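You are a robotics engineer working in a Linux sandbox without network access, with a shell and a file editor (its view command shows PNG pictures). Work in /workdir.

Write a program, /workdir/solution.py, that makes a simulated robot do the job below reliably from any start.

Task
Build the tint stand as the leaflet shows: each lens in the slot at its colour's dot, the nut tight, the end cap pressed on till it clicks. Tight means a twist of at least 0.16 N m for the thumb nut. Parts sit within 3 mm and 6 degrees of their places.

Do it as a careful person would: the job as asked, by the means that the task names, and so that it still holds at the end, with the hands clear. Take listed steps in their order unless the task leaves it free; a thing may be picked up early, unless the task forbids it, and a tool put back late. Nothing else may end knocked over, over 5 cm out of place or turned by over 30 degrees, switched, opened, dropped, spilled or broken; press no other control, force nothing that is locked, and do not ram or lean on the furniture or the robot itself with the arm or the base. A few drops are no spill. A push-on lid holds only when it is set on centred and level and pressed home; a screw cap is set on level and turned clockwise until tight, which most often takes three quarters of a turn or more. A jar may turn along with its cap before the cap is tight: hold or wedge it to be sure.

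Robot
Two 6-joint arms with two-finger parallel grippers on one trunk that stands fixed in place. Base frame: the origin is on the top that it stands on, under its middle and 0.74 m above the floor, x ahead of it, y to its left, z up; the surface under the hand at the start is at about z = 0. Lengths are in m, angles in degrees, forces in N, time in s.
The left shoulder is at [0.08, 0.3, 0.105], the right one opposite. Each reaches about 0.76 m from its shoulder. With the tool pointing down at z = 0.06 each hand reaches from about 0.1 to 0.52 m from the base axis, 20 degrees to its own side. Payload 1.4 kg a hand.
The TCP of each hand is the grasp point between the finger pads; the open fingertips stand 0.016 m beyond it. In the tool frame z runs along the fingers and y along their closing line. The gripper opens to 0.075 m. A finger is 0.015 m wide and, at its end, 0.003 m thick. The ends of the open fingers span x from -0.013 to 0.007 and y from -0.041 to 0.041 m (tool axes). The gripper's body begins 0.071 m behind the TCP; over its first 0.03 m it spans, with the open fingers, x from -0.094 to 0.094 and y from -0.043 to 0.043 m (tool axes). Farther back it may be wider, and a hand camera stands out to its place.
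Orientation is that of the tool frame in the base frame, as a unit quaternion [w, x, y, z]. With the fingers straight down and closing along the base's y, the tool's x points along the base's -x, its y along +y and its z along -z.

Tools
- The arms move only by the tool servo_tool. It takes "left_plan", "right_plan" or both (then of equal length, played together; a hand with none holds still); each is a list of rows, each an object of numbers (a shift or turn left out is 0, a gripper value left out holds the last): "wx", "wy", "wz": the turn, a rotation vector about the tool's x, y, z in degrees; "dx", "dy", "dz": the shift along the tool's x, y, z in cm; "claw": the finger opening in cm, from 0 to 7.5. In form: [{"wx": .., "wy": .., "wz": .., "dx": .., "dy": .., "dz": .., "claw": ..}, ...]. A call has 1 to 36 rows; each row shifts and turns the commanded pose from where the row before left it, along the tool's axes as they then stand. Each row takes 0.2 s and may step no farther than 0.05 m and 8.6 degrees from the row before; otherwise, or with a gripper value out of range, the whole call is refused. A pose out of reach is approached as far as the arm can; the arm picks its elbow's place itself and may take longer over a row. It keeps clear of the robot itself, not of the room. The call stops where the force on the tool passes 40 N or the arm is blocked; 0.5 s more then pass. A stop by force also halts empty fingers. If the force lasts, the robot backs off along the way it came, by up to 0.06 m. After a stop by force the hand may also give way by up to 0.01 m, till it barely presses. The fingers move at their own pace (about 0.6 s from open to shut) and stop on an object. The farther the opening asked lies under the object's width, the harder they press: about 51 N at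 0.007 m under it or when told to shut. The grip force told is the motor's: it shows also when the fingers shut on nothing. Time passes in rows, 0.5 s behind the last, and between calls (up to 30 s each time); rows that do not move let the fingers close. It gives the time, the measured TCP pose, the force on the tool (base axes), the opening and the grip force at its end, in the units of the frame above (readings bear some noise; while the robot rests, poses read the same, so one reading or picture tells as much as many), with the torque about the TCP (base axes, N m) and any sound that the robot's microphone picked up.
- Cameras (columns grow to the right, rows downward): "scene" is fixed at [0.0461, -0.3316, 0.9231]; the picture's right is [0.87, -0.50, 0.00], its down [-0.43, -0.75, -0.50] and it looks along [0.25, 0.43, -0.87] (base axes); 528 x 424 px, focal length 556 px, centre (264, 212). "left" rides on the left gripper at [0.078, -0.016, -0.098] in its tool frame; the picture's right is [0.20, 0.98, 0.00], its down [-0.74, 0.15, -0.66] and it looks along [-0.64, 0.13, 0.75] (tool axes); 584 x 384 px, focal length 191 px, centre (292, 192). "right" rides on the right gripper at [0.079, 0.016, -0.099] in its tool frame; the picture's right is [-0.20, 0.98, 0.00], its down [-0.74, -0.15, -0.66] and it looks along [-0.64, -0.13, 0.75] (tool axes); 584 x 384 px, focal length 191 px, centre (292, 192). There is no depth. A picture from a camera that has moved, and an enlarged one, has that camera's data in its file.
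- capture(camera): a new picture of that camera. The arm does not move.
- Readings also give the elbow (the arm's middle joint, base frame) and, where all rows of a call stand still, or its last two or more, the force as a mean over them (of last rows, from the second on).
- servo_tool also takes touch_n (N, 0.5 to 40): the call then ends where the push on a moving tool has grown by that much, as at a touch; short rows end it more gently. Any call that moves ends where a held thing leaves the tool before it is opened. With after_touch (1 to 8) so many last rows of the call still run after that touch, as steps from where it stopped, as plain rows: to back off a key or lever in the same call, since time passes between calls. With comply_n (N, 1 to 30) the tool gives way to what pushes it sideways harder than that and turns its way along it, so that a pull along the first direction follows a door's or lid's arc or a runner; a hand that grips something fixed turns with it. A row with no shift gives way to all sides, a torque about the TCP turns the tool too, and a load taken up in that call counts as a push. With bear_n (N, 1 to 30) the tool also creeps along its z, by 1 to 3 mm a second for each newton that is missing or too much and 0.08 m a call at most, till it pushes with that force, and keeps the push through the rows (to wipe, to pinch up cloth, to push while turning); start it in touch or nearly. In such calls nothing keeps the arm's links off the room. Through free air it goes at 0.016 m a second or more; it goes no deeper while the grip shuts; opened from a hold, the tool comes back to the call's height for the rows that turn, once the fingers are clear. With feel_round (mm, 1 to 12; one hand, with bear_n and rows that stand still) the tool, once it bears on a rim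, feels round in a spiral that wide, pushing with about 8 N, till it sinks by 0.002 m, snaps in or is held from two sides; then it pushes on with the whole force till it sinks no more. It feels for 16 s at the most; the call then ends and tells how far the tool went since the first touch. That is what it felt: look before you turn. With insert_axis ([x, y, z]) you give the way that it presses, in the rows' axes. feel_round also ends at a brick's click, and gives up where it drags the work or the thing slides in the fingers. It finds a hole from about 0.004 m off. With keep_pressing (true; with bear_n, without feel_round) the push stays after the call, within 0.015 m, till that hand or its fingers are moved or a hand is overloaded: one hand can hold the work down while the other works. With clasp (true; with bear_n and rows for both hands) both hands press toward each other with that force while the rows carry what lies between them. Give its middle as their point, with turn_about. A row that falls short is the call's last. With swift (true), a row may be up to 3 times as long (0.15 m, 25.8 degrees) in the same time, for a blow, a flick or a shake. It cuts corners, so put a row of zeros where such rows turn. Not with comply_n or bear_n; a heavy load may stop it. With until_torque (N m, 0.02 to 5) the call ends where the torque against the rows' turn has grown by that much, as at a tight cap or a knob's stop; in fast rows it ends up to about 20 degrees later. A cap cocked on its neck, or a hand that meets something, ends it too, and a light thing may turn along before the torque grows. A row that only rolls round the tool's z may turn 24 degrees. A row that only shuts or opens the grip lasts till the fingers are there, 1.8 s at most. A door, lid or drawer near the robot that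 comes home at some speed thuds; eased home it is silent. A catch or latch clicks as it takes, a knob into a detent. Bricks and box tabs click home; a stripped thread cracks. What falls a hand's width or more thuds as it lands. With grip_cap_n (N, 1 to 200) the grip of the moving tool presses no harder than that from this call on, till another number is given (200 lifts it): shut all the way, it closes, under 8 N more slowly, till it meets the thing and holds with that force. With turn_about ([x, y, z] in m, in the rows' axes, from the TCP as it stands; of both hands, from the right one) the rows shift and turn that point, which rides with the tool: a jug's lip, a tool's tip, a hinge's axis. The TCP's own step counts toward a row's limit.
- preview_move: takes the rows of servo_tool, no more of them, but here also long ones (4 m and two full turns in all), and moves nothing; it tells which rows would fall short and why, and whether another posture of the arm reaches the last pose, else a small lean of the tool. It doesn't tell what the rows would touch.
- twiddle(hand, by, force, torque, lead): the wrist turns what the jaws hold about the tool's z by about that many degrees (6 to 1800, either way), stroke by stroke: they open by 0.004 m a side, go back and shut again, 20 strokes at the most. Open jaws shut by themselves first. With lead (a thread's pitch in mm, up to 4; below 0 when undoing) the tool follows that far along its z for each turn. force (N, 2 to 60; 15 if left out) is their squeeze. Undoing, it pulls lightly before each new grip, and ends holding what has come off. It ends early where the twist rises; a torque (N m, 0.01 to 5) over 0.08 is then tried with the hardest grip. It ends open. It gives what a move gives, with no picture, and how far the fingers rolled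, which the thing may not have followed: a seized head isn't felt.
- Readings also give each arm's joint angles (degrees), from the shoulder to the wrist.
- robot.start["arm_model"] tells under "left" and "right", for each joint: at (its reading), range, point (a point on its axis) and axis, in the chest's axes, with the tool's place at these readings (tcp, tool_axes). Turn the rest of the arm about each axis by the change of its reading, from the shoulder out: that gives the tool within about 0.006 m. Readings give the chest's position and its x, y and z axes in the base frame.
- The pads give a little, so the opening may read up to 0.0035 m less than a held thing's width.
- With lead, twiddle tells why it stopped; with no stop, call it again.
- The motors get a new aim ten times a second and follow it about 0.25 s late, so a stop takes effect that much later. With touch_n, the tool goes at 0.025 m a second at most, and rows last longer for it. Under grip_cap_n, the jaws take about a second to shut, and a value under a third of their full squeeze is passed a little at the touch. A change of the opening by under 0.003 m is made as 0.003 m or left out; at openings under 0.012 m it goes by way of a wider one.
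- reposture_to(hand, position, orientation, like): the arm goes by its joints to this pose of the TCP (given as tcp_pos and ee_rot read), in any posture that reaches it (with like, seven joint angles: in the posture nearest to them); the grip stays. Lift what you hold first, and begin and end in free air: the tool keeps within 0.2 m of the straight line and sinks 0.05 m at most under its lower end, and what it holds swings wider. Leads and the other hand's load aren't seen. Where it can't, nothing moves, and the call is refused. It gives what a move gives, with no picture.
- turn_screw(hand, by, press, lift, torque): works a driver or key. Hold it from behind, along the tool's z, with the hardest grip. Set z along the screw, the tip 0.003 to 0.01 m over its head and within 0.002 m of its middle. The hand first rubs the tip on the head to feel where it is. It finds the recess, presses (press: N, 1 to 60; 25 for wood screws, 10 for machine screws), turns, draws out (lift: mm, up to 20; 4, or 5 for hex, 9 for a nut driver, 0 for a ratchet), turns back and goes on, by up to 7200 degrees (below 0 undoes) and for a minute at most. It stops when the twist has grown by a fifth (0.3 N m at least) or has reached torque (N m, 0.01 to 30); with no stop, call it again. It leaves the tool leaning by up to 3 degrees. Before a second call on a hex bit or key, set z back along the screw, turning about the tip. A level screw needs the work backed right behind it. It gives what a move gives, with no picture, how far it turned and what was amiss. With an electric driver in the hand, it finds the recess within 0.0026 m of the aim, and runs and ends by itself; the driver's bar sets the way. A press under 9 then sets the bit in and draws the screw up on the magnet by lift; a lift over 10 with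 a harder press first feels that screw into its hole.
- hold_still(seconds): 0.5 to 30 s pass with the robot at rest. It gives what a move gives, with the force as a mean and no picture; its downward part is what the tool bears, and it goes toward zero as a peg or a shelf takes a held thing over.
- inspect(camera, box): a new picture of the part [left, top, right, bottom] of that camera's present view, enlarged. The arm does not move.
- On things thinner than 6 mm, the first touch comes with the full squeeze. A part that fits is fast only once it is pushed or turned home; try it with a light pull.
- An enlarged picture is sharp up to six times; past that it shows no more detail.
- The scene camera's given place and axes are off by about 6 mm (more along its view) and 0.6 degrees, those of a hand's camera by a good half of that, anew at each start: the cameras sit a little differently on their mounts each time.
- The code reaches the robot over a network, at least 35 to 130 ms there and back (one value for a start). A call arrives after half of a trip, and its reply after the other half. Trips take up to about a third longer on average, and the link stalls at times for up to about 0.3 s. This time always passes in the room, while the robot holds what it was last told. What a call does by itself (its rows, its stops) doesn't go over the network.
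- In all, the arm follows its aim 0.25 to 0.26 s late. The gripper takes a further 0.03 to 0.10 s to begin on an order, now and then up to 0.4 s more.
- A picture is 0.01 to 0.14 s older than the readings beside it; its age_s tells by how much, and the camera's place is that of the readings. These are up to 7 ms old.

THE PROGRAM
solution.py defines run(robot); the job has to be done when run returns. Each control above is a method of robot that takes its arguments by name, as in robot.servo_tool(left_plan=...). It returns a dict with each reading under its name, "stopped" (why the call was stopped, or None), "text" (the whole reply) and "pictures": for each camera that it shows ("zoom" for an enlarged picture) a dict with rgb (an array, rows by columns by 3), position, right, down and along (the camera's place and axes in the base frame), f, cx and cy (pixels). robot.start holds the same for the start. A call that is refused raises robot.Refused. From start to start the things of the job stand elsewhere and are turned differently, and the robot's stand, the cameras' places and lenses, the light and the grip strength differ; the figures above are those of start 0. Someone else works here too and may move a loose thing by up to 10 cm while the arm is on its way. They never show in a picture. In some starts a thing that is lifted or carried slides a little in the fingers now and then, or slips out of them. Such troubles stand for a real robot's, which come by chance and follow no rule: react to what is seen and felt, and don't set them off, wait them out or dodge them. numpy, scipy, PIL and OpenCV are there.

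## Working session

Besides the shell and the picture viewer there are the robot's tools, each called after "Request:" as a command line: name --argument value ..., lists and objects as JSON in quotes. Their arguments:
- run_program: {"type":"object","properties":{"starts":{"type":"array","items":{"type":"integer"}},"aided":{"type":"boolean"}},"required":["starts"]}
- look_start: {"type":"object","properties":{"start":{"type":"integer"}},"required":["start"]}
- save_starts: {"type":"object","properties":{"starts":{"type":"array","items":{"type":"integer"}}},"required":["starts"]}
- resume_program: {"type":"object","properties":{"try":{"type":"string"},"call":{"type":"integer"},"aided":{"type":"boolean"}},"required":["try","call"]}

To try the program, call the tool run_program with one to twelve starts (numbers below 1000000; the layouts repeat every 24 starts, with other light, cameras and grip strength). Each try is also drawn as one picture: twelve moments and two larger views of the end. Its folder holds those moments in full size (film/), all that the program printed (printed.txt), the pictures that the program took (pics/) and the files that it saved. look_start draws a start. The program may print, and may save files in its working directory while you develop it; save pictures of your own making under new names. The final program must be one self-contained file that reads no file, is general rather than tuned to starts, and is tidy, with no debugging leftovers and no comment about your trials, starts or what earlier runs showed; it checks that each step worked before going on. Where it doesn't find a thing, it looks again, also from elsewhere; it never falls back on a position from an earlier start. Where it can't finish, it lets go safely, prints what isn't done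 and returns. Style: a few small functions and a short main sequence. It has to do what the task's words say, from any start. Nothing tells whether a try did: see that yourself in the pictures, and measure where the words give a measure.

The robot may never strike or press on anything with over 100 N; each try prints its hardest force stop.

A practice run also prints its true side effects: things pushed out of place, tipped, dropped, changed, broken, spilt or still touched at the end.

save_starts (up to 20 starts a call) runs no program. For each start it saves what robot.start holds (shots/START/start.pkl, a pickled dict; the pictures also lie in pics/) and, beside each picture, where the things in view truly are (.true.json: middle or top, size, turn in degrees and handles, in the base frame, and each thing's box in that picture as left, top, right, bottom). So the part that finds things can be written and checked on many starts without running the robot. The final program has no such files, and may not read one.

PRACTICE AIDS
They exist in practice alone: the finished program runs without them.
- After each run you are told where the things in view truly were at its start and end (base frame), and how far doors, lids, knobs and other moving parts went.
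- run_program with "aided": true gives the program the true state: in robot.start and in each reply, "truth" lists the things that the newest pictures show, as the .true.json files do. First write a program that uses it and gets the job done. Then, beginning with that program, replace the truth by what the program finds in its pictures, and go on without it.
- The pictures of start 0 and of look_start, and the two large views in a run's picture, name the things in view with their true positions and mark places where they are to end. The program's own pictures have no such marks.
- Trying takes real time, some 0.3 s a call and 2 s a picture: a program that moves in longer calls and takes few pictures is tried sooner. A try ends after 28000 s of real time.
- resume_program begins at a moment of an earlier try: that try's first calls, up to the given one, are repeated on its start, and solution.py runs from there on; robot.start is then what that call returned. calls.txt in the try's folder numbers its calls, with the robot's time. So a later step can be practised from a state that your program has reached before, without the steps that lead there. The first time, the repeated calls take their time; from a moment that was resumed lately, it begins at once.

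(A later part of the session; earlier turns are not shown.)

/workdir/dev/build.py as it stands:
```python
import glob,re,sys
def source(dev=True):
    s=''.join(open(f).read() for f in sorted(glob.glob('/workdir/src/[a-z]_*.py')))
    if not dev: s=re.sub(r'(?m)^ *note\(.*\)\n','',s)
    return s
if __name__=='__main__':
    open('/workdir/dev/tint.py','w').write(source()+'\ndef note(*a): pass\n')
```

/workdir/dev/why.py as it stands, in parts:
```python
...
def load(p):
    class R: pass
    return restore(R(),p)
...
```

```bash
cd /workdir && cat src/d_see.py src/e_find.py
```

```text
# ---------------------------------------------------------------- pictures

FRAME, FOCAL = np.array([584, 384]), 190.8
SEATED, IN_HAND = spread(0.25, 0.1, 0.7, 0.7), spread(1.2, 1.2, 1.5, 1.5)
NUDGED, SPUN = spread(1.5, 0, 0, 0.2), spread(0, 0, 0, 1.5)
FIT_FLOOR, SURE = np.diag(spread(0.15, 0.15, 0.12, 0.12) ** 2), 0.65


def sample(image, pixels):
    flat = pixels.reshape(-1, 2).astype(np.float32)
    padded = np.pad(flat, ((0, 1024 - len(flat) % 1024), (0, 0))).reshape(-1, 1024, 2)
    values = cv2.remap(image, padded, None, cv2.INTER_LINEAR, borderMode=cv2.BORDER_REPLICATE)
    return values.reshape(-1, image.shape[2])[:len(flat)].reshape(pixels.shape[:-1] + (-1,))


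def zoom_box(points, margin):
    """The part of a hand camera's view that holds these points (camera frame), or None."""
    points = points[points[:, 2] > 0.02]
    pixels = points[:, :2] / points[:, 2:] * FOCAL + FRAME / 2
    if not ((pixels > 0) & (pixels < FRAME)).all(1).any():
        return None
    room = margin * FOCAL / points[:, 2:]
    low, high = np.maximum((pixels - room).min(0), 0), np.minimum((pixels + room).max(0), FRAME)
    half = FRAME / 2 * np.clip(((high - low) / FRAME).max(), 1 / 6, 0.99)
    middle = np.clip((low + high) / 2, half + 0.1, FRAME - half - 0.1)
    return np.r_[middle - half, middle + half]


class Picture:
    """A hand camera's picture; it is valid until that arm moves."""

    def __init__(self, arm, data):
        self.arm, self.f, self.centre = arm, data["f"], np.array([data["cx"], data["cy"]]) - 0.5
        self.rgb, self.size = data["rgb"], np.array(data["rgb"].shape[1::-1])
        self.smooth = cv2.GaussianBlur(self.rgb.astype(np.float32), (0, 0), 0.9)
        self.tones = np.log(self.smooth + 12)
        dy, dx = np.gradient(self.smooth, axis=(0, 1))
        power = (dx * dx + dy * dy).sum(2)
        noise = max(9 * np.median(power), 3)
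        self.grain = np.dstack([(dx * dx - dy * dy).sum(2), 2 * (dx * dy).sum(2)]) / (power + noise)[..., None]

    def pixels(self, points):
        return points[..., :2] / np.maximum(points[..., 2:], 0.01) * self.f + self.centre

    def rays(self, pixels):
        return np.c_[(pixels - self.centre) / self.f, np.ones(len(pixels))]

    def inside(self, pixels):
        return ((pixels > 3) & (pixels < self.size - 4)).all(-1)

    def project(self, edges):
        """Pixels and normals of edge points given in the camera's frame."""
        pixels = self.pixels(edges[..., :3])
        along = unit(self.pixels(edges[..., :3] + 1e-5 * edges[..., 3:]) - pixels)
        return pixels, along[..., ::-1] * [1, -1]

    def support(self, edges, blur):
        """How well each edge point agrees with the picture's edges, from -1 to 1."""
        pixels, n = self.project(edges)
        grain = sample(cv2.GaussianBlur(self.grain, (0, 0), blur), pixels) * max(1, 0.55 * blur)
        agreement = grain[..., 0] * (n[..., 0] ** 2 - n[..., 1] ** 2) + grain[..., 1] * 2 * n[..., 0] * n[..., 1]
        return np.tanh(1.5 * agreement) * self.inside(pixels)

    def nearest_edges(self, pixels, normals, reach):
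        """The distance along each normal to the likeliest edge, and how clear that edge is."""
        steps = np.arange(-int(2 * reach) - 3, int(2 * reach) + 4) / 2
        line = pixels[:, None] + steps[:, None] * normals[:, None]
        profile = sum(sample(self.smooth, line + k * normals[:, None, ::-1] * [1, -1]) for k in (-1.5, 0, 1.5)) / 3
        slope, steps = norm(profile[:, 2:] - profile[:, :-2], axis=2), steps[2:-2]
        before, peak, after = slope[:, :-2], slope[:, 1:-1], slope[:, 2:]
        grain = sample(self.grain, line[:, 2:-2])
        nx, ny = normals.T[..., None]
        clear = np.maximum(grain[..., 0] * (nx * nx - ny * ny) + grain[..., 1] * 2 * nx * ny, 0)
        clear *= (peak >= before) & (peak > after)
        best = (np.arange(len(pixels)), (clear * peak ** 0.25 * np.exp(-(steps / reach) ** 2)).argmax(1))
        nudge = 0.25 * (before - after)[best] / np.minimum((before - 2 * peak + after)[best], -1e-6)
        return steps[best[1]] + np.clip(nudge, -0.3, 0.3), clear[best]

    def tone(self, points):
        """The median log colour at these points of the world."""
        return np.median(sample(self.tones, self.pixels(apply(inv(self.arm.camera()), points))), axis=-2)


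class Scene:
    """The arms, the things and what the pictures tell about them."""

    def __init__(self, robot):
        self.belief, self.random, self.troubles = Belief(), np.random.default_rng(0), 0
        self.arms = [Arm(robot, self.belief, name) for name in SIDES]
        kinds = ["large tier", "small tier", "rack", "rack", "stand", "leaflet", "collar", "spacer", "spacer", "drum", "nut", "cap"]
        self.things = [Thing(self.belief, kind) for kind in kinds + ["lens"] * 12]
        self.stand = self.all("stand")[0]
        for k, lens in enumerate(self.all("lens")):
            self.belief.put(lens, self.all("rack")[k // 6], RACK_PLACES[k % 6], SEATED)

    def all(self, *kinds):
        return [thing for thing in self.things if thing.kind in kinds]

    def found(self):
        return [thing for thing in self.things if thing.known()]

    def children(self, parent):
        return [thing for thing in self.things if thing.parent is parent]

    def other(self, arm):
        return self.arms[arm is self.arms[0]]

    def nearest_arm(self, point):
        return self.arms[bool(point[1] < 0)]

    def fixtures(self):
        return [(MAST, HERE)] + [(solid, arm_base(side)) for side in SIDES.values() for solid in FOOT]

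    def in_sight(self, picture, points, x, own=None):
        """Which points of the world the picture shows."""
        camera = picture.arm.camera(x)
        seen = picture.inside(picture.pixels(apply(inv(camera), points)))
        covers = [(s, pose, -0.3 * MM if thing is own else 0.6 * MM) for thing in self.found() for s, pose in thing.solids(x)]
        if own is None or own.kind != "fingers":
            covers += [(s, pose, 1.2 * MM) for arm in self.arms for s, pose in arm.solids(arm.q, arm.width, x)]
        for solid, pose, grown in covers + [(s, pose, 0) for s, pose in self.fixtures()]:
            local = apply(inv(pose), np.r_[points[seen], origin(camera)[None]])
            seen[seen] = ~solid.hides(local[:-1], local[-1:], grown)
        return seen

    def visible_edges(self, picture, thing, x):
        pose = thing.pose(x)
        edges = thing.shape.edges(origin(inv(pose) @ picture.arm.camera(x))[None])
        edges = [edges[self.in_sight(picture, apply(pose, edges[:, :3]), x, thing)]]
        for child in self.children(thing) if thing.kind in ("rack", "stand") else []:
            if child.kind not in DOTS:
                own = self.visible_edges(picture, child, x)[::3 if child.kind == "lens" else 1]
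                edges.append(moved(inv(pose) @ child.pose(x), own))
        return np.vstack(edges)

    def search(self, picture, edges, pose, cov):
        """Tries poses drawn from the belief; gives the best one's twist and how fine the search got."""
        edges = edges[::len(edges) // 70 + 1]
        values, vectors = np.linalg.eigh(cov)
        root = vectors * np.sqrt(np.maximum(values, 0))
        pixels = picture.pixels(apply(pose @ twist(np.r_[np.zeros((1, 6)), root.T]), edges[:, :3]))
        scatter = np.sqrt(np.square(pixels[1:] - pixels[0]).sum((0, 2)).mean())
        blur = min(scatter / 7, norm(pixels[0].std(0)) / 5)
        best, scale = np.zeros((1, 6)), 1.4
        while scatter * scale > 3:
            draws = np.r_[best, np.repeat(best, 1600 // len(best), 0) + scale * self.random.normal(size=(1600, 6))]
            score = picture.support(moved(pose @ twist(draws @ root.T), edges), max(blur, 1)).mean(1)
            best = draws[np.argsort(0.003 * np.square(draws).sum(1) - score)[:16]]
            scale, blur = scale * 0.55, blur * 0.7
        return root @ best[0], np.clip(scatter / 3, 3, 8)

    def fit(self, picture, thing, slack=0):
        """Fits a thing's edges to a picture: the share that matched (None if too few show), mean and covariance.

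        With slack, the believed place only serves to start from."""
        prior, cov = self.belief.saved()
        relative = lambda state: inv(picture.arm.camera(state)) @ thing.pose(state)
        edges = self.visible_edges(picture, thing, prior)
        if len(edges) < 12:
            return None, prior, cov
        pose, jac = self.belief.linearise(relative, prior)
        start, reach = self.search(picture, edges, pose, jac @ cov @ jac.T)
        x = prior + cov @ jac.T @ np.linalg.solve(jac @ cov @ jac.T + 1e-6 * FIT_FLOOR, start)
        cov[thing.slot, thing.slot] += np.diag(spread(slack, 0, 0, 0) ** 2)
        for step, reach in enumerate(np.geomspace(reach, 2, 6)):
            pose, jac = self.belief.linearise(relative, x)
            edges = self.visible_edges(picture, thing, x) if step % 3 == 0 else edges
            if len(edges) < 12:
                return None, prior, cov
            info, pull, quality = edge_evidence(picture, edges, pose, reach, thing.shape.radius)
            gain = cov @ jac.T @ inv(np.eye(6) + info @ jac @ cov @ jac.T)
            x = prior + gain @ (pull + info @ jac @ (x - prior))
        cov = cov - gain @ info @ jac @ cov
        return quality, x, (cov + cov.T) / 2

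    def observe(self, picture, thing, needed=0.45, slack=0):
        """Takes a fit over if it is good; None if the thing hardly shows."""
        quality, mean, cov = self.fit(picture, thing, slack)
        if quality is not None and quality > needed:
            self.belief.mean, self.belief.cov = mean, cov
        return quality if quality is None else quality > needed

    def track(self, picture, thing):
        """Like observe, but allows for a thing that has slid a little and an arm that has flexed; gives a good fit's quality."""
        before, fits = self.belief.saved(), []
        for doubt in 0, 1, 3.5:
            if thing.parent is self.stand:
                self.belief.loosen(self.stand.slot, doubt * NUDGED)
            if thing.parent is None:
                self.belief.loosen(thing.slot, doubt * (NUDGED + SPUN * (thing is not self.stand)))
            else:
                self.belief.loosen(thing.slot, doubt * (SPUN if thing.parent is self.stand else IN_HAND))
            self.belief.loosen(picture.arm.wobble, min(doubt, 1) * WOBBLE)
            quality, mean, cov = self.fit(picture, thing)
            self.belief.mean, self.belief.cov = before[0].copy(), before[1].copy()
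            if quality is None:
                break
            fits.append((quality - 0.07 * len(fits), mean, cov))
            if fits[-1][0] > 0.7:
                break
        if not fits:
            return None
        quality, mean, cov = max(fits, key=lambda fit: fit[0])
        if quality <= 0.45:
            return False
        self.belief.mean, self.belief.cov = mean, cov
        return quality

    def zoom(self, arm, points, margin=0.012):
        return arm.picture(zoom_box(apply(inv(arm.camera()), points), margin))


def edge_evidence(picture, edges, pose, reach, size):
    """What the nearest edges say about a twist of the pose, in information form, and the share that matched."""
    pixels, normals = picture.project(moved(pose, edges))
    slopes = ((picture.pixels(apply(pose @ twist(1e-6 * np.eye(6)), edges[:, :3])) - pixels) * normals).sum(2).T / 1e-6
    miss, clear = picture.nearest_edges(pixels, normals, reach)
    coarse = 0.2 * MM * picture.f / np.median(apply(pose, edges[:, :3])[:, 2])
    sigma = np.hypot(reach / 3, coarse)
    weight = clear / (1 + (miss / sigma) ** 2) / sigma ** 2 / 2
    info, pull = (slopes.T * weight) @ slopes, (slopes.T * weight) @ miss
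    depth = np.r_[origin(inv(pose)) * (3 * MM / size) ** 2, 0, 0, 0]
    soften = inv(np.eye(6) + info @ (FIT_FLOOR + np.outer(depth, depth)))
    return soften @ info, soften @ pull, np.mean(np.minimum(1.5 * clear, 1) * (abs(miss) < 1.2 + 1.5 * coarse))


# ---------------------------------------------------------------- finding things

TINTS = {"red": (-0.3, -1.6, -1.5), "orange": (-0.1, -0.9, -1.6), "yellow": (0, -0.2, -1.3), "green": (-1.3, -0.6, -1.4),
         "teal": (-1.5, -0.5, -0.5), "blue": (-1.5, -1.1, -0.1), "purple": (-0.7, -1.4, -0.2), "pink": (-0.15, -0.7, -0.3),
         "brown": (-0.7, -1.3, -1.7), "grey": (-1, -1, -0.9)}
SMALL_TONES = {"collar": (-0.34, -0.61, -0.84), "spacer": (-0.75, -0.75, -0.76), "drum": (0.27, 0.15, -0.05),
               "nut": (0.14, -0.09, -0.95), "cap": (-1.25, -1.27, -1.28)}
WORK_AREA = np.array([[0.04, -0.66], [0.72, 0.74]])


def grid(low, high, step):
    return np.mgrid[low[0]:high[0]:step, low[1]:high[1]:step].reshape(2, -1).T


def on_table(picture, pixel, height, yaw=0.0):
    """The pose, by the state, of a thing on the table whose point at this height shows at a pixel."""
    def place(x):
        camera = picture.arm.camera(x)
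        ray, eye = rotate(camera, picture.rays(pixel[None]))[..., 0, :], origin(camera)
        spot = eye + ray * (height - eye[..., 2:]) / ray[..., 2:]
        return shift(spot[..., 0], spot[..., 1]) @ turn("z", yaw)
    return place


def open_table(scene, picture):
    """Points of the work area that the picture shows free of known things, and their pixels."""
    points = level(grid(*WORK_AREA, 0.005), PLATE)
    camera = picture.arm.camera()
    points = points[norm(points - origin(camera), axis=1) < 1.6 * camera[2, 3]]
    points = points[scene.in_sight(picture, points + [0, 0, -2 * MM], scene.belief.mean)]
    return points, picture.pixels(apply(inv(camera), points))


def outline_guesses(picture, kind, points, pixels):
    """The likeliest few places of a large thing, by its outline."""
    shape, variants, blur = SHAPES[kind], HERE[None], 2.2
    if kind == "leaflet":
        edges, points = np.vstack(shape.marks)[::2], grid((0.42, -0.4), (0.72, 0.5), 0.012)
        variants, blur = turn("z", np.arange(-36, 37, 4)), 4
    elif kind == "stand":
        edges = np.r_[shape.solids[0].rims[1][::2], trace([(0, 0, 0.04), (0, 0, STUD_TOP)], False)[::6]]
    else:
        light = sample(picture.tones, pixels).mean(1)
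        edges, points = shape.solids[0].rims[1][::2], points[light > np.median(light) + 0.1]
        if kind == "rack":
            variants = turn("z", np.arange(0, 180, 10))
        elif not picture.arm.calibrated():
            variants = np.array([np.diag([size, size, 1, 1]) for size in np.arange(0.85, 1.2, 0.05)])
    poses = (shift(points[:, 0], points[:, 1])[:, None] @ variants).reshape(-1, 4, 4)
    score = picture.support(moved(inv(picture.arm.camera()) @ poses, edges), blur).mean(1) if len(poses) else np.zeros(1)
    for _ in range(2):
        if score.max() > 0.3:
            best = poses[score.argmax()]
            yield origin(best), bearing(best)
            score[norm(origin(poses) - origin(best), axis=1) < 0.06] = 0


def dot_tints(picture, tier):
    """The colours of a tier's dots against its plate."""
    dots = tier.pose() @ spokes(tier.kind) @ shift(SLOT_RADIUS[tier.kind] + DOT_BEYOND, 0, PLATE)
    patch = level(circle(0.002)[::8], 0)
    plate = np.median(picture.tone(apply(dots @ shift(-0.004, 0.014), patch)), axis=0)
    return picture.tone(apply(dots, patch)) - plate


def orient_tier(scene, picture, tier):
    """Tells a tier's like-looking turns apart by its dots' colours and the flat of its hole."""
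    turns, seen = spokes(tier.kind), unit(dot_tints(picture, tier))
    wanted = unit(np.array([TINTS[colour] for colour in DOTS[tier.kind]]))
    colours = np.array([np.mean((np.roll(seen, -k, 0) * wanted).sum(1)) for k in range(len(turns))])
    hole = picture.support(moved(inv(picture.arm.camera()) @ tier.pose() @ turns, tier.shape.marks[0]), 1).mean(1)
    best = (10 * colours + hole).argmax()
    note("orient", tier, colours.round(2), hole.round(2))
    scene.belief.put(tier, None, lambda x: tier.pose(x) @ turns[best], np.zeros(6))
    return colours[best] > 0.85


def lens_tints(picture, rack, lenses):
    """The colours of lenses against their rack."""
    plate = picture.tone(apply(rack.pose(), level(grid((-0.07, -0.008), (0.07, 0.009), 0.008), PLATE)))
    patch = apply(CENTRE @ turn("x", 90), level(grid((-0.012, 0), (0.013, 0.016), 0.004), 0))
    return np.array([picture.tone(apply(lens.pose(), patch)) - plate for lens in lenses])


def sample_tints(scene, picture, rack):
    """Adds what a picture shows of the colours of a rack's lenses to their earlier samples."""
    lenses = scene.children(rack)
    for lens, tint in zip(lenses, lens_tints(picture, rack, lenses)):
        if scene.in_sight(picture, apply(lens.pose(), [[0, 0, 0.051]]), scene.belief.mean, lens).all():
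            lens.tint = lens.tint + tint


def orient_rack(scene, picture, rack):
    """Checks a rack by the colours of its lenses; once those are named they also tell its ends apart."""
    lenses, scores = scene.children(rack), []
    if not lenses or not lenses[0].colour:
        return not lenses or np.mean(norm(lens_tints(picture, rack, lenses), axis=1) > 0.45) > 0.6
    for _ in range(3):
        scores.append(np.sum(lens_tints(picture, rack, lenses) * unit(np.array([TINTS[lens.colour] for lens in lenses]))))
        if len(scores) < 2 or scores[-1] < scores[-2]:
            scene.belief.put(rack, None, lambda x: rack.pose(x) @ turn("z", 180), np.zeros(6))
        else:
            return True
    return True


def name_lenses(scene):
    colours = DOTS["large tier"] + DOTS["small tier"]
    likeness = unit(np.array([lens.tint for lens in scene.all("lens")])) @ unit(np.array([TINTS[c] for c in colours])).T
    for lens, k in zip(scene.all("lens"), linear_sum_assignment(-likeness)[1]):
        lens.colour = colours[k]


def find_large(scene, picture, thing, table):
    """Looks for a tier, a rack, the stand or the leaflet, and checks each guess in an enlarged picture."""
    belief = scene.belief
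    check = orient_tier if thing.kind in DOTS else orient_rack if thing.kind == "rack" else lambda *_: True
    turned = {"large tier": 14, "small tier": 28, "stand": 0}.get(thing.kind, 4)
    sigma = spread(12, 6, 2, turned) if thing.kind == "leaflet" else spread(4, 0.2, 0.1, turned)
    for spot, yaw in outline_guesses(picture, thing.kind, *table):
        before = belief.saved()
        pixel = picture.pixels(apply(inv(picture.arm.camera()), spot[None] + [0, 0, PLATE]))[0]
        belief.put(thing, None, on_table(picture, pixel, PLATE, yaw), sigma)
        close = picture if thing.kind == "leaflet" else scene.zoom(picture.arm, apply(thing.pose(), thing.shape.corners), 0.02)
        if scene.observe(close, thing, 0.7 if thing.kind in DOTS else 0.58, 30) and check(scene, close, thing):
            if thing.kind == "rack":
                sample_tints(scene, close, thing)
            return True
        belief.mean, belief.cov = before
        thing.place = None
    return False


def blobs(picture, pixels):
    """The middles of the compact spots, among the pixels given, that stand out from the table."""
    free = np.zeros(picture.rgb.shape[:2], np.uint8)
    free[tuple(pixels.round().astype(int).T[::-1])] = 1
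    free = cv2.morphologyEx(free, cv2.MORPH_CLOSE, np.ones((7, 7)))
    ground = np.log(cv2.medianBlur(picture.rgb, 41).astype(np.float32) + 12)
    hue, contrast = ground - ground.mean(2, keepdims=True), picture.tones - ground
    grey = norm(hue - np.median(sample(hue, pixels), axis=0), axis=2) < 0.06
    odd = (contrast.mean(2) < -0.35) | (contrast[..., 0] - contrast[..., 2] > 0.18)
    odd = cv2.morphologyEx(odd.astype(np.uint8), cv2.MORPH_OPEN, np.ones((3, 3)))
    count, labels, _, middles = cv2.connectedComponentsWithStats(odd * free * grey)
    for k in range(1, count):
        spot = (labels == k).astype(np.uint8)
        rim = cv2.dilate(spot, np.ones((7, 7))) > spot
        if 15 < spot.sum() < 900 and odd[rim].mean() < 0.15 and free[rim].mean() > 0.7:
            yield middles[k]


def tone_mismatch(picture, part):
    """How far the colour of a small part is from what it should be against the table."""
    pose, shape = part.pose(), part.shape
    own = level(circle(0.78 * shape.radius), shape.height - MM) if upright(part) else level(circle(0.003), shape.height / 2)
    miss = picture.tone(apply(pose, own)) - picture.tone(level(circle(shape.radius + 0.02, *origin(pose)[:2]), 0)) - SMALL_TONES[part.kind]
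    return norm(miss - 0.6 * miss.mean())


def upright(part):
    return part.pose()[2, 2] > 0.9


def rest(scene, picture, pixel, part, yaw):
    """Puts a small part on the table at a pixel: upright or, with a yaw, on its side."""
    shape = part.shape
    if yaw is None:
        return scene.belief.put(part, None, on_table(picture, pixel, 0.6 * shape.height), spread(3, 0.2, 0.1, 0))
    place = on_table(picture, pixel, shape.radius, yaw)
    scene.belief.put(part, None, lambda x: place(x) @ shape.on_side, [0.2 * MM, 3 * MM, 3 * MM, 12 * DEG, 0.1 * DEG, 0])


def rate_guess(scene, picture, close, pixel, kind, yaw):
    """How well a small part that rests in this way suits an enlarged picture."""
    belief, before = scene.belief, scene.belief.saved()
    scene.things.append(Thing(belief, kind))
    rest(scene, picture, pixel, scene.things[-1], yaw)
    quality, belief.mean, _ = scene.fit(close, scene.things[-1])
    score = (quality or 0) - 0.5 * tone_mismatch(close, scene.things.pop())
    belief.mean, belief.cov = before
    return score


def find_small(scene, picture, pixel):
    """Enlarges a blob and takes it for the small part that fits it best, if one of that kind is missing."""
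    parts, spot = scene.all(*SMALL_TONES), origin(on_table(picture, pixel, 0.012)(scene.belief.mean))
    wanted = {part.kind: part for part in parts if not part.known()}
    if not wanted or any(norm(origin(p.pose()) - spot) < p.shape.radius + 0.012 for p in parts if p.known()):
        return
    close = scene.zoom(picture.arm, spot[None] + [0, 0, 0.012], 0.045)
    guesses = [(kind, None) for kind in SMALL_TONES]
    guesses += [(kind, yaw) for kind, part in wanted.items() if part.lost_at is not None for yaw in range(0, 360, 30)]
    scores = [rate_guess(scene, picture, close, pixel, *guess) for guess in guesses]
    kind, yaw = guesses[np.argmax(scores)]
    note("small", spot.round(3), {g: round(float(v), 2) for g, v in zip(guesses, scores) if v > max(scores) - 0.25})
    if kind in wanted and max(scores) > 0.55:
        rest(scene, picture, pixel, wanted[kind], yaw)
        scene.observe(close, wanted[kind])


def scan(scene, arm):
    """Refines the large things in view and looks for all that are missing."""
    picture = arm.picture()
    for thing in scene.all("large tier", "small tier", "rack", "stand"):
        if thing.known() and thing.parent is None and (thing.kind in DOTS or arm.calibrated()):
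            points = apply(thing.pose(), thing.shape.corners)
            if len(scene.visible_edges(picture, thing, scene.belief.mean)) > 50 and norm(points.mean(0) - origin(arm.camera())) < 0.62:
                close = scene.zoom(arm, points, 0.025 if arm.calibrated() else 0.07)
                if scene.observe(close, thing, 0.7 if thing.kind in DOTS else 0.55) and thing.kind == "rack":
                    sample_tints(scene, close, thing)
    table = open_table(scene, picture)
    for thing in scene.all(*DOTS) + scene.all("leaflet") + scene.all("rack") + [scene.stand]:
        if not thing.known() and len(table[0]) and (thing.kind in DOTS or arm.calibrated()):
            table = open_table(scene, picture) if find_large(scene, picture, thing, table) else table
    for pixel in blobs(picture, table[1]) if len(table[0]) and arm.calibrated() else []:
        find_small(scene, picture, pixel)


def calibrate_mount(scene, arm):
    """Finds where the camera sits on its hand from the open fingertips."""
    fingers = Thing(scene.belief, "fingers")
    fingers.shape = fingers_shape(arm.width)
    scene.belief.put(fingers, arm, HERE, spread(0.2, 0.2, 0.2, 0.2))
    return scene.observe(arm.picture([146, 120, 438, 312]), fingers)
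```

```bash
cd /workdir && cat dev/dry.py dev/reach.py dev/mk.py dev/ed.py; ls dev; ls runs | tail -30
```

```text
"""kinematic dry run, no perception"""
import sys,os,pickle,time; sys.path.insert(0,'/workdir/dev')
os.environ['OMP_NUM_THREADS']='1'; os.environ['OPENBLAS_NUM_THREADS']='1'
import tint; from tint import *
np.set_printoptions(precision=3,suppress=True,linewidth=200)
LAY=pickle.load(open('/workdir/dev/layouts.pkl','rb'))
LOG=[]; S={}
def note(*a):
    if a[0] in('anyhow','handing','lens choice','!! trouble','station','stand at','carry'): LOG.append(' '.join(map(str,a)))
tint.note=note
class R:
    class Refused(Exception): pass
    start=None
def read(arm,reply):
    arm.q=np.array([0,-12,86,84,0,0.]); arm.width=.075; arm.reply={'left_wrist_force':0,'right_wrist_force':0,'left_ft_torque':[0,0,1],'right_ft_torque':[0,0,1],'text':'','stopped':None}
Arm.read=read
def play(arm,path,rest=3,**o):
    S['rows']+=len(path)+rest+2.5
    lee=arm.leeway(path).min()
    if lee<0.5: LOG.append('LIMIT %s %s %s'%(arm.name,arm.leeway(path).min(0).round(1),S.get('step')))
    arm.q=arm.aim=path[-1]; return False
Arm.play=play
def grip(arm,w,force=200):
    if arm.held: return
    if w==0:
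        w=S['picking'].shape.width-MM
    arm.width=w
Arm.grip=grip
def feel_down(arm,f,s):
    st=S['scene'].stand; h=ON_STUD[arm.held.kind]
    arm.push(shift(z=h-origin(inv(st.pose())@arm.held.pose())[2])@arm.pose()); return True
Arm.feel_down=feel_down
tint.look=lambda scene,arm,*things,around=None:[True]*len(things)
tint.survey=lambda *a,**k:None
tint.get_ready=lambda scene:[park(scene,a) for a in scene.arms]
tint.touch_down=lambda arm,place:arm.push(arm.tool_for(place))
Scene.zoom=lambda *a,**k:None
tint.flat_votes=lambda p,stand,yaws:-abs((yaws+180)%360-180)
def stroke(scene,arm,nut,c):
    arm.play(grip_nut(scene,arm,nut,6)); arm.grip(.04)
    scene.belief.put(nut,scene.stand,shift(z=max(height_of(scene,nut)-.004,seat_of(scene,nut))),np.zeros(6)); return height_of(scene,nut)<seat_of(scene,nut)+1e-4
tint.stroke=stroke
_c=tint.carry_to
def carry_to(scene,thing,place,*a):
    note('carry',thing,origin(thing.pose())[:2],origin(place)[:2]); return _c(scene,thing,place,*a)
tint.carry_to=carry_to
_p=tint.pick
def pick(scene,arm,thing,*a):
    S['picking']=thing
    return _p(scene,arm,thing,*a)
tint.pick=pick
def build(layout,colours,seed):
    scene=Scene(R()); rng=np.random.default_rng(seed); S.update(scene=scene,rows=0); LOG.clear()
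    for a in scene.arms: scene.belief.mean[a.offsets]=rng.normal(0,[1.4,1.4,1.9,1.9,1.5,1.5])
    for t,(k,x,y,yaw) in zip(scene.things,layout): scene.belief.put(t,None,shift(x,y)@turn('z',yaw),np.zeros(6))
    for l,c in zip(scene.all('lens'),colours): l.colour=c
    return scene
def go(scene,upto=99):
    done=[]
    try:
        tint.get_ready(scene)
        for step,name in LEAFLET[:upto]:
            part=next(t for t in scene.things if name in(t.kind,t.colour) and t not in done); S['step']=name
            tint.persist(scene,step,part); done.append(part)
    except Trouble as e: return 'FAIL %s: %s at %s'%(name,e,origin(part.pose()) if part.known() else None)
    return 'ok'
if __name__=='__main__':
    for s in map(int,sys.argv[1:]):
        t=time.time(); scene=build(*LAY[s],s); r=go(scene)
        print(s,r,'%.0fs rows %.0fs'%(time.time()-t,S['rows']*.2),flush=True)
        print('    ',' | '.join(l[12:] for l in LOG if l.startswith('lens')))
        for l in LOG:
            if not l.startswith('lens'): print('    ',l)
import sys; sys.path.insert(0,'/workdir/dev')
from dry import *
leans=np.array([-40,-28,-14,0,14,28,42,54,65,75])
G=grasps(SHAPES['lens'],0,leans)
for k in map(int,sys.argv[1:]):
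    scene=build(*LAY[k],k)
    for a in scene.arms: scene.belief.mean[a.offsets]=0
    tint.get_ready(scene); print('layout',k)
    for lens in scene.all('lens'):
        row=[]
        for arm in scene.arms:
            t=lens.seat()@turn('z',np.array([0,180]))[:,None]@G
            sc=rate_tools(scene,arm,lens,[t.reshape(-1,4,4)],[lens.parent]).reshape(2,-1).max(0)
            lee=arm.leeway(arm.exact_reading(t)).min(-1).max(0)
            row.append(' '.join(('%3d'%l if s>-np.inf else '  x' if l>3 else '  .') for s,l in zip(sc,lee)))
        print('%-7s'%lens.colour,origin(lens.pose())[:2],'|'.join(row))
"""writes solution.py: self-contained, with (log) or without a log writer"""
import sys; sys.path.insert(0,'/workdir/dev')
import build
LOG='''

import time
np.set_printoptions(precision=4, suppress=True, linewidth=200)
_S = {"n": 0, "t": 0, "t0": time.time(), "log": None}


def note(*a):
    if _S["log"] is None:
        _S["log"] = open("log.txt", "w")
    if a[0] == "DONE":
        a = ("DONE", a[1], "real %.0f" % (time.time() - _S["t0"]), origin(a[2].stand.pose()), bearing(a[2].stand.pose()))
    print("[%d %.0fs]" % (_S["n"], _S["t"]), *a, file=_S["log"], flush=True)


class _Wrap:
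    def __init__(s, robot):
        s._r, s.start, s.Refused = robot, robot.start, robot.Refused

    def __getattr__(s, name):
        def call(**k):
            if time.time() - _S["t0"] > 7000:
                raise SystemExit("too long")
            r = getattr(s._r, name)(**k)
            _S["n"] += 1
            _S["t"] = r.get("time", _S["t"])
            for line in r.get("text", "").split("\\n"):
                if "heard" in line:
                    note(line)
            return r
        return call


_fit, _run = Scene.fit, run


def _logged_fit(scene, picture, thing, *a):
    before = thing.pose()
    q, x, P = _fit(scene, picture, thing, *a)
    if thing in scene.things:
        note("  fit", picture.arm.name, thing, q and round(q, 2), (untwist(inv(before) @ thing.pose(x)) * np.repeat([1000, 1 / DEG], 3)).round(1), origin(thing.pose(x)), round(bearing(thing.pose(x))))
    return q, x, P


def _traced(name):
    f = globals()[name]

    def g(*a, **k):
        note(name, *[str(getattr(v, "name", v)) for v in a if isinstance(v, (Thing, Arm, str))])
        return f(*a, **k)
    globals()[name] = g


Scene.fit = _logged_fit
for _n in "pick set_down park carry_to recover put_aside find_flat find_lens hand_over pick_anyhow examine check_stand survey".split():
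    _traced(_n)


def run(robot):
    _run(_Wrap(robot))
'''
open('/workdir/solution.py','w').write(build.source(True)+LOG if sys.argv[1]=='log' else build.source(False))
def sub(p,a,b,n=1):
    p=p if p.startswith('/') else '/workdir/'+p
    s=open(p).read(); assert a in s,(p,a); open(p,'w').write(s.replace(a,b) if n==0 else s.replace(a,b,n))
def between(p,a,b,new):
    p='/workdir/'+p; s=open(p).read(); i=s.index(a); j=s.index(b,i) if b else len(s); open(p,'w').write(s[:i]+new+s[j:])
A,B,C,D,E,F,G,H,I,J,K=['src/'+n+'.py' for n in 'a_base b_arm c_move d_see e_find f_plan g_handle h_build i_fallen j_lens k_main'.split()]
__pycache__
bench.py
build.py
cal1.pkl
cal1.py
cal2.py
collect.py
dims.py
dims2.py
dry.py
dry2.py
ed.py
exp.py
exp2.py
full.py
gen1.py
harness.py
inject.py
j4.py
kin.py
lay2.py
layouts.pkl
meas.py
meas2.py
meas3.py
mk.py
mot.py
poses1.pkl
raw.pkl
reach.py
refine.py
seatq.py
sv.py
synth.py
t1.py
t2.py
t3.py
t4.py
t5.py
t6.py
t7.py
t8.py
tint.py
truth12.py
vis.py
why.py
why2.py
why3.py
053_start5
054_start24
054_start25
054_start27
054_start28
055_start48
055_start49
055_start50
055_start51
055_start52
055_start53
055_start54
055_start55
055_start56
055_start57
055_start58
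055_start59
056_start12
056_start13
056_start14
056_start15
056_start16
056_start17
056_start18
056_start19
056_start20
056_start21
056_start22
056_start23
057_start17
```

```bash
cd /workdir && python3 -c "
import pickle
L=pickle.load(open('dev/layouts.pkl','rb'))
print(type(L), list(L)[:30]); print(L[14])
"
```

```text
<class 'dict'> [0, 1, 2, 3, 4, 5, 6, 7, 8, 9, 10, 11, 12, 13, 14, 15, 16, 17, 18, 19, 20, 21, 22, 23]
([['large tier', 0.238, 0.184, -89.0], ['small tier', 0.379, -0.45, 81.0], ['rack', 0.462, -0.287, -96.0], ['rack', 0.546, 0.227, -105.0], ['stand', 0.285, -0.038, -162.0], ['leaflet', 0.5472, -0.1743, 2.0], ['collar', 0.3442, -0.2821, 0], ['spacer', 0.4041, -0.1716, 0], ['spacer', 0.4826, -0.1774, 0], ['drum', 0.4371, -0.019, 0], ['nut', 0.2463, -0.2725, 0], ['cap', 0.29, -0.4169, 0]], ['grey', 'yellow', 'purple', 'teal', 'brown', 'red', 'blue', 'brown', 'orange', 'pink', 'green', 'grey'])
```

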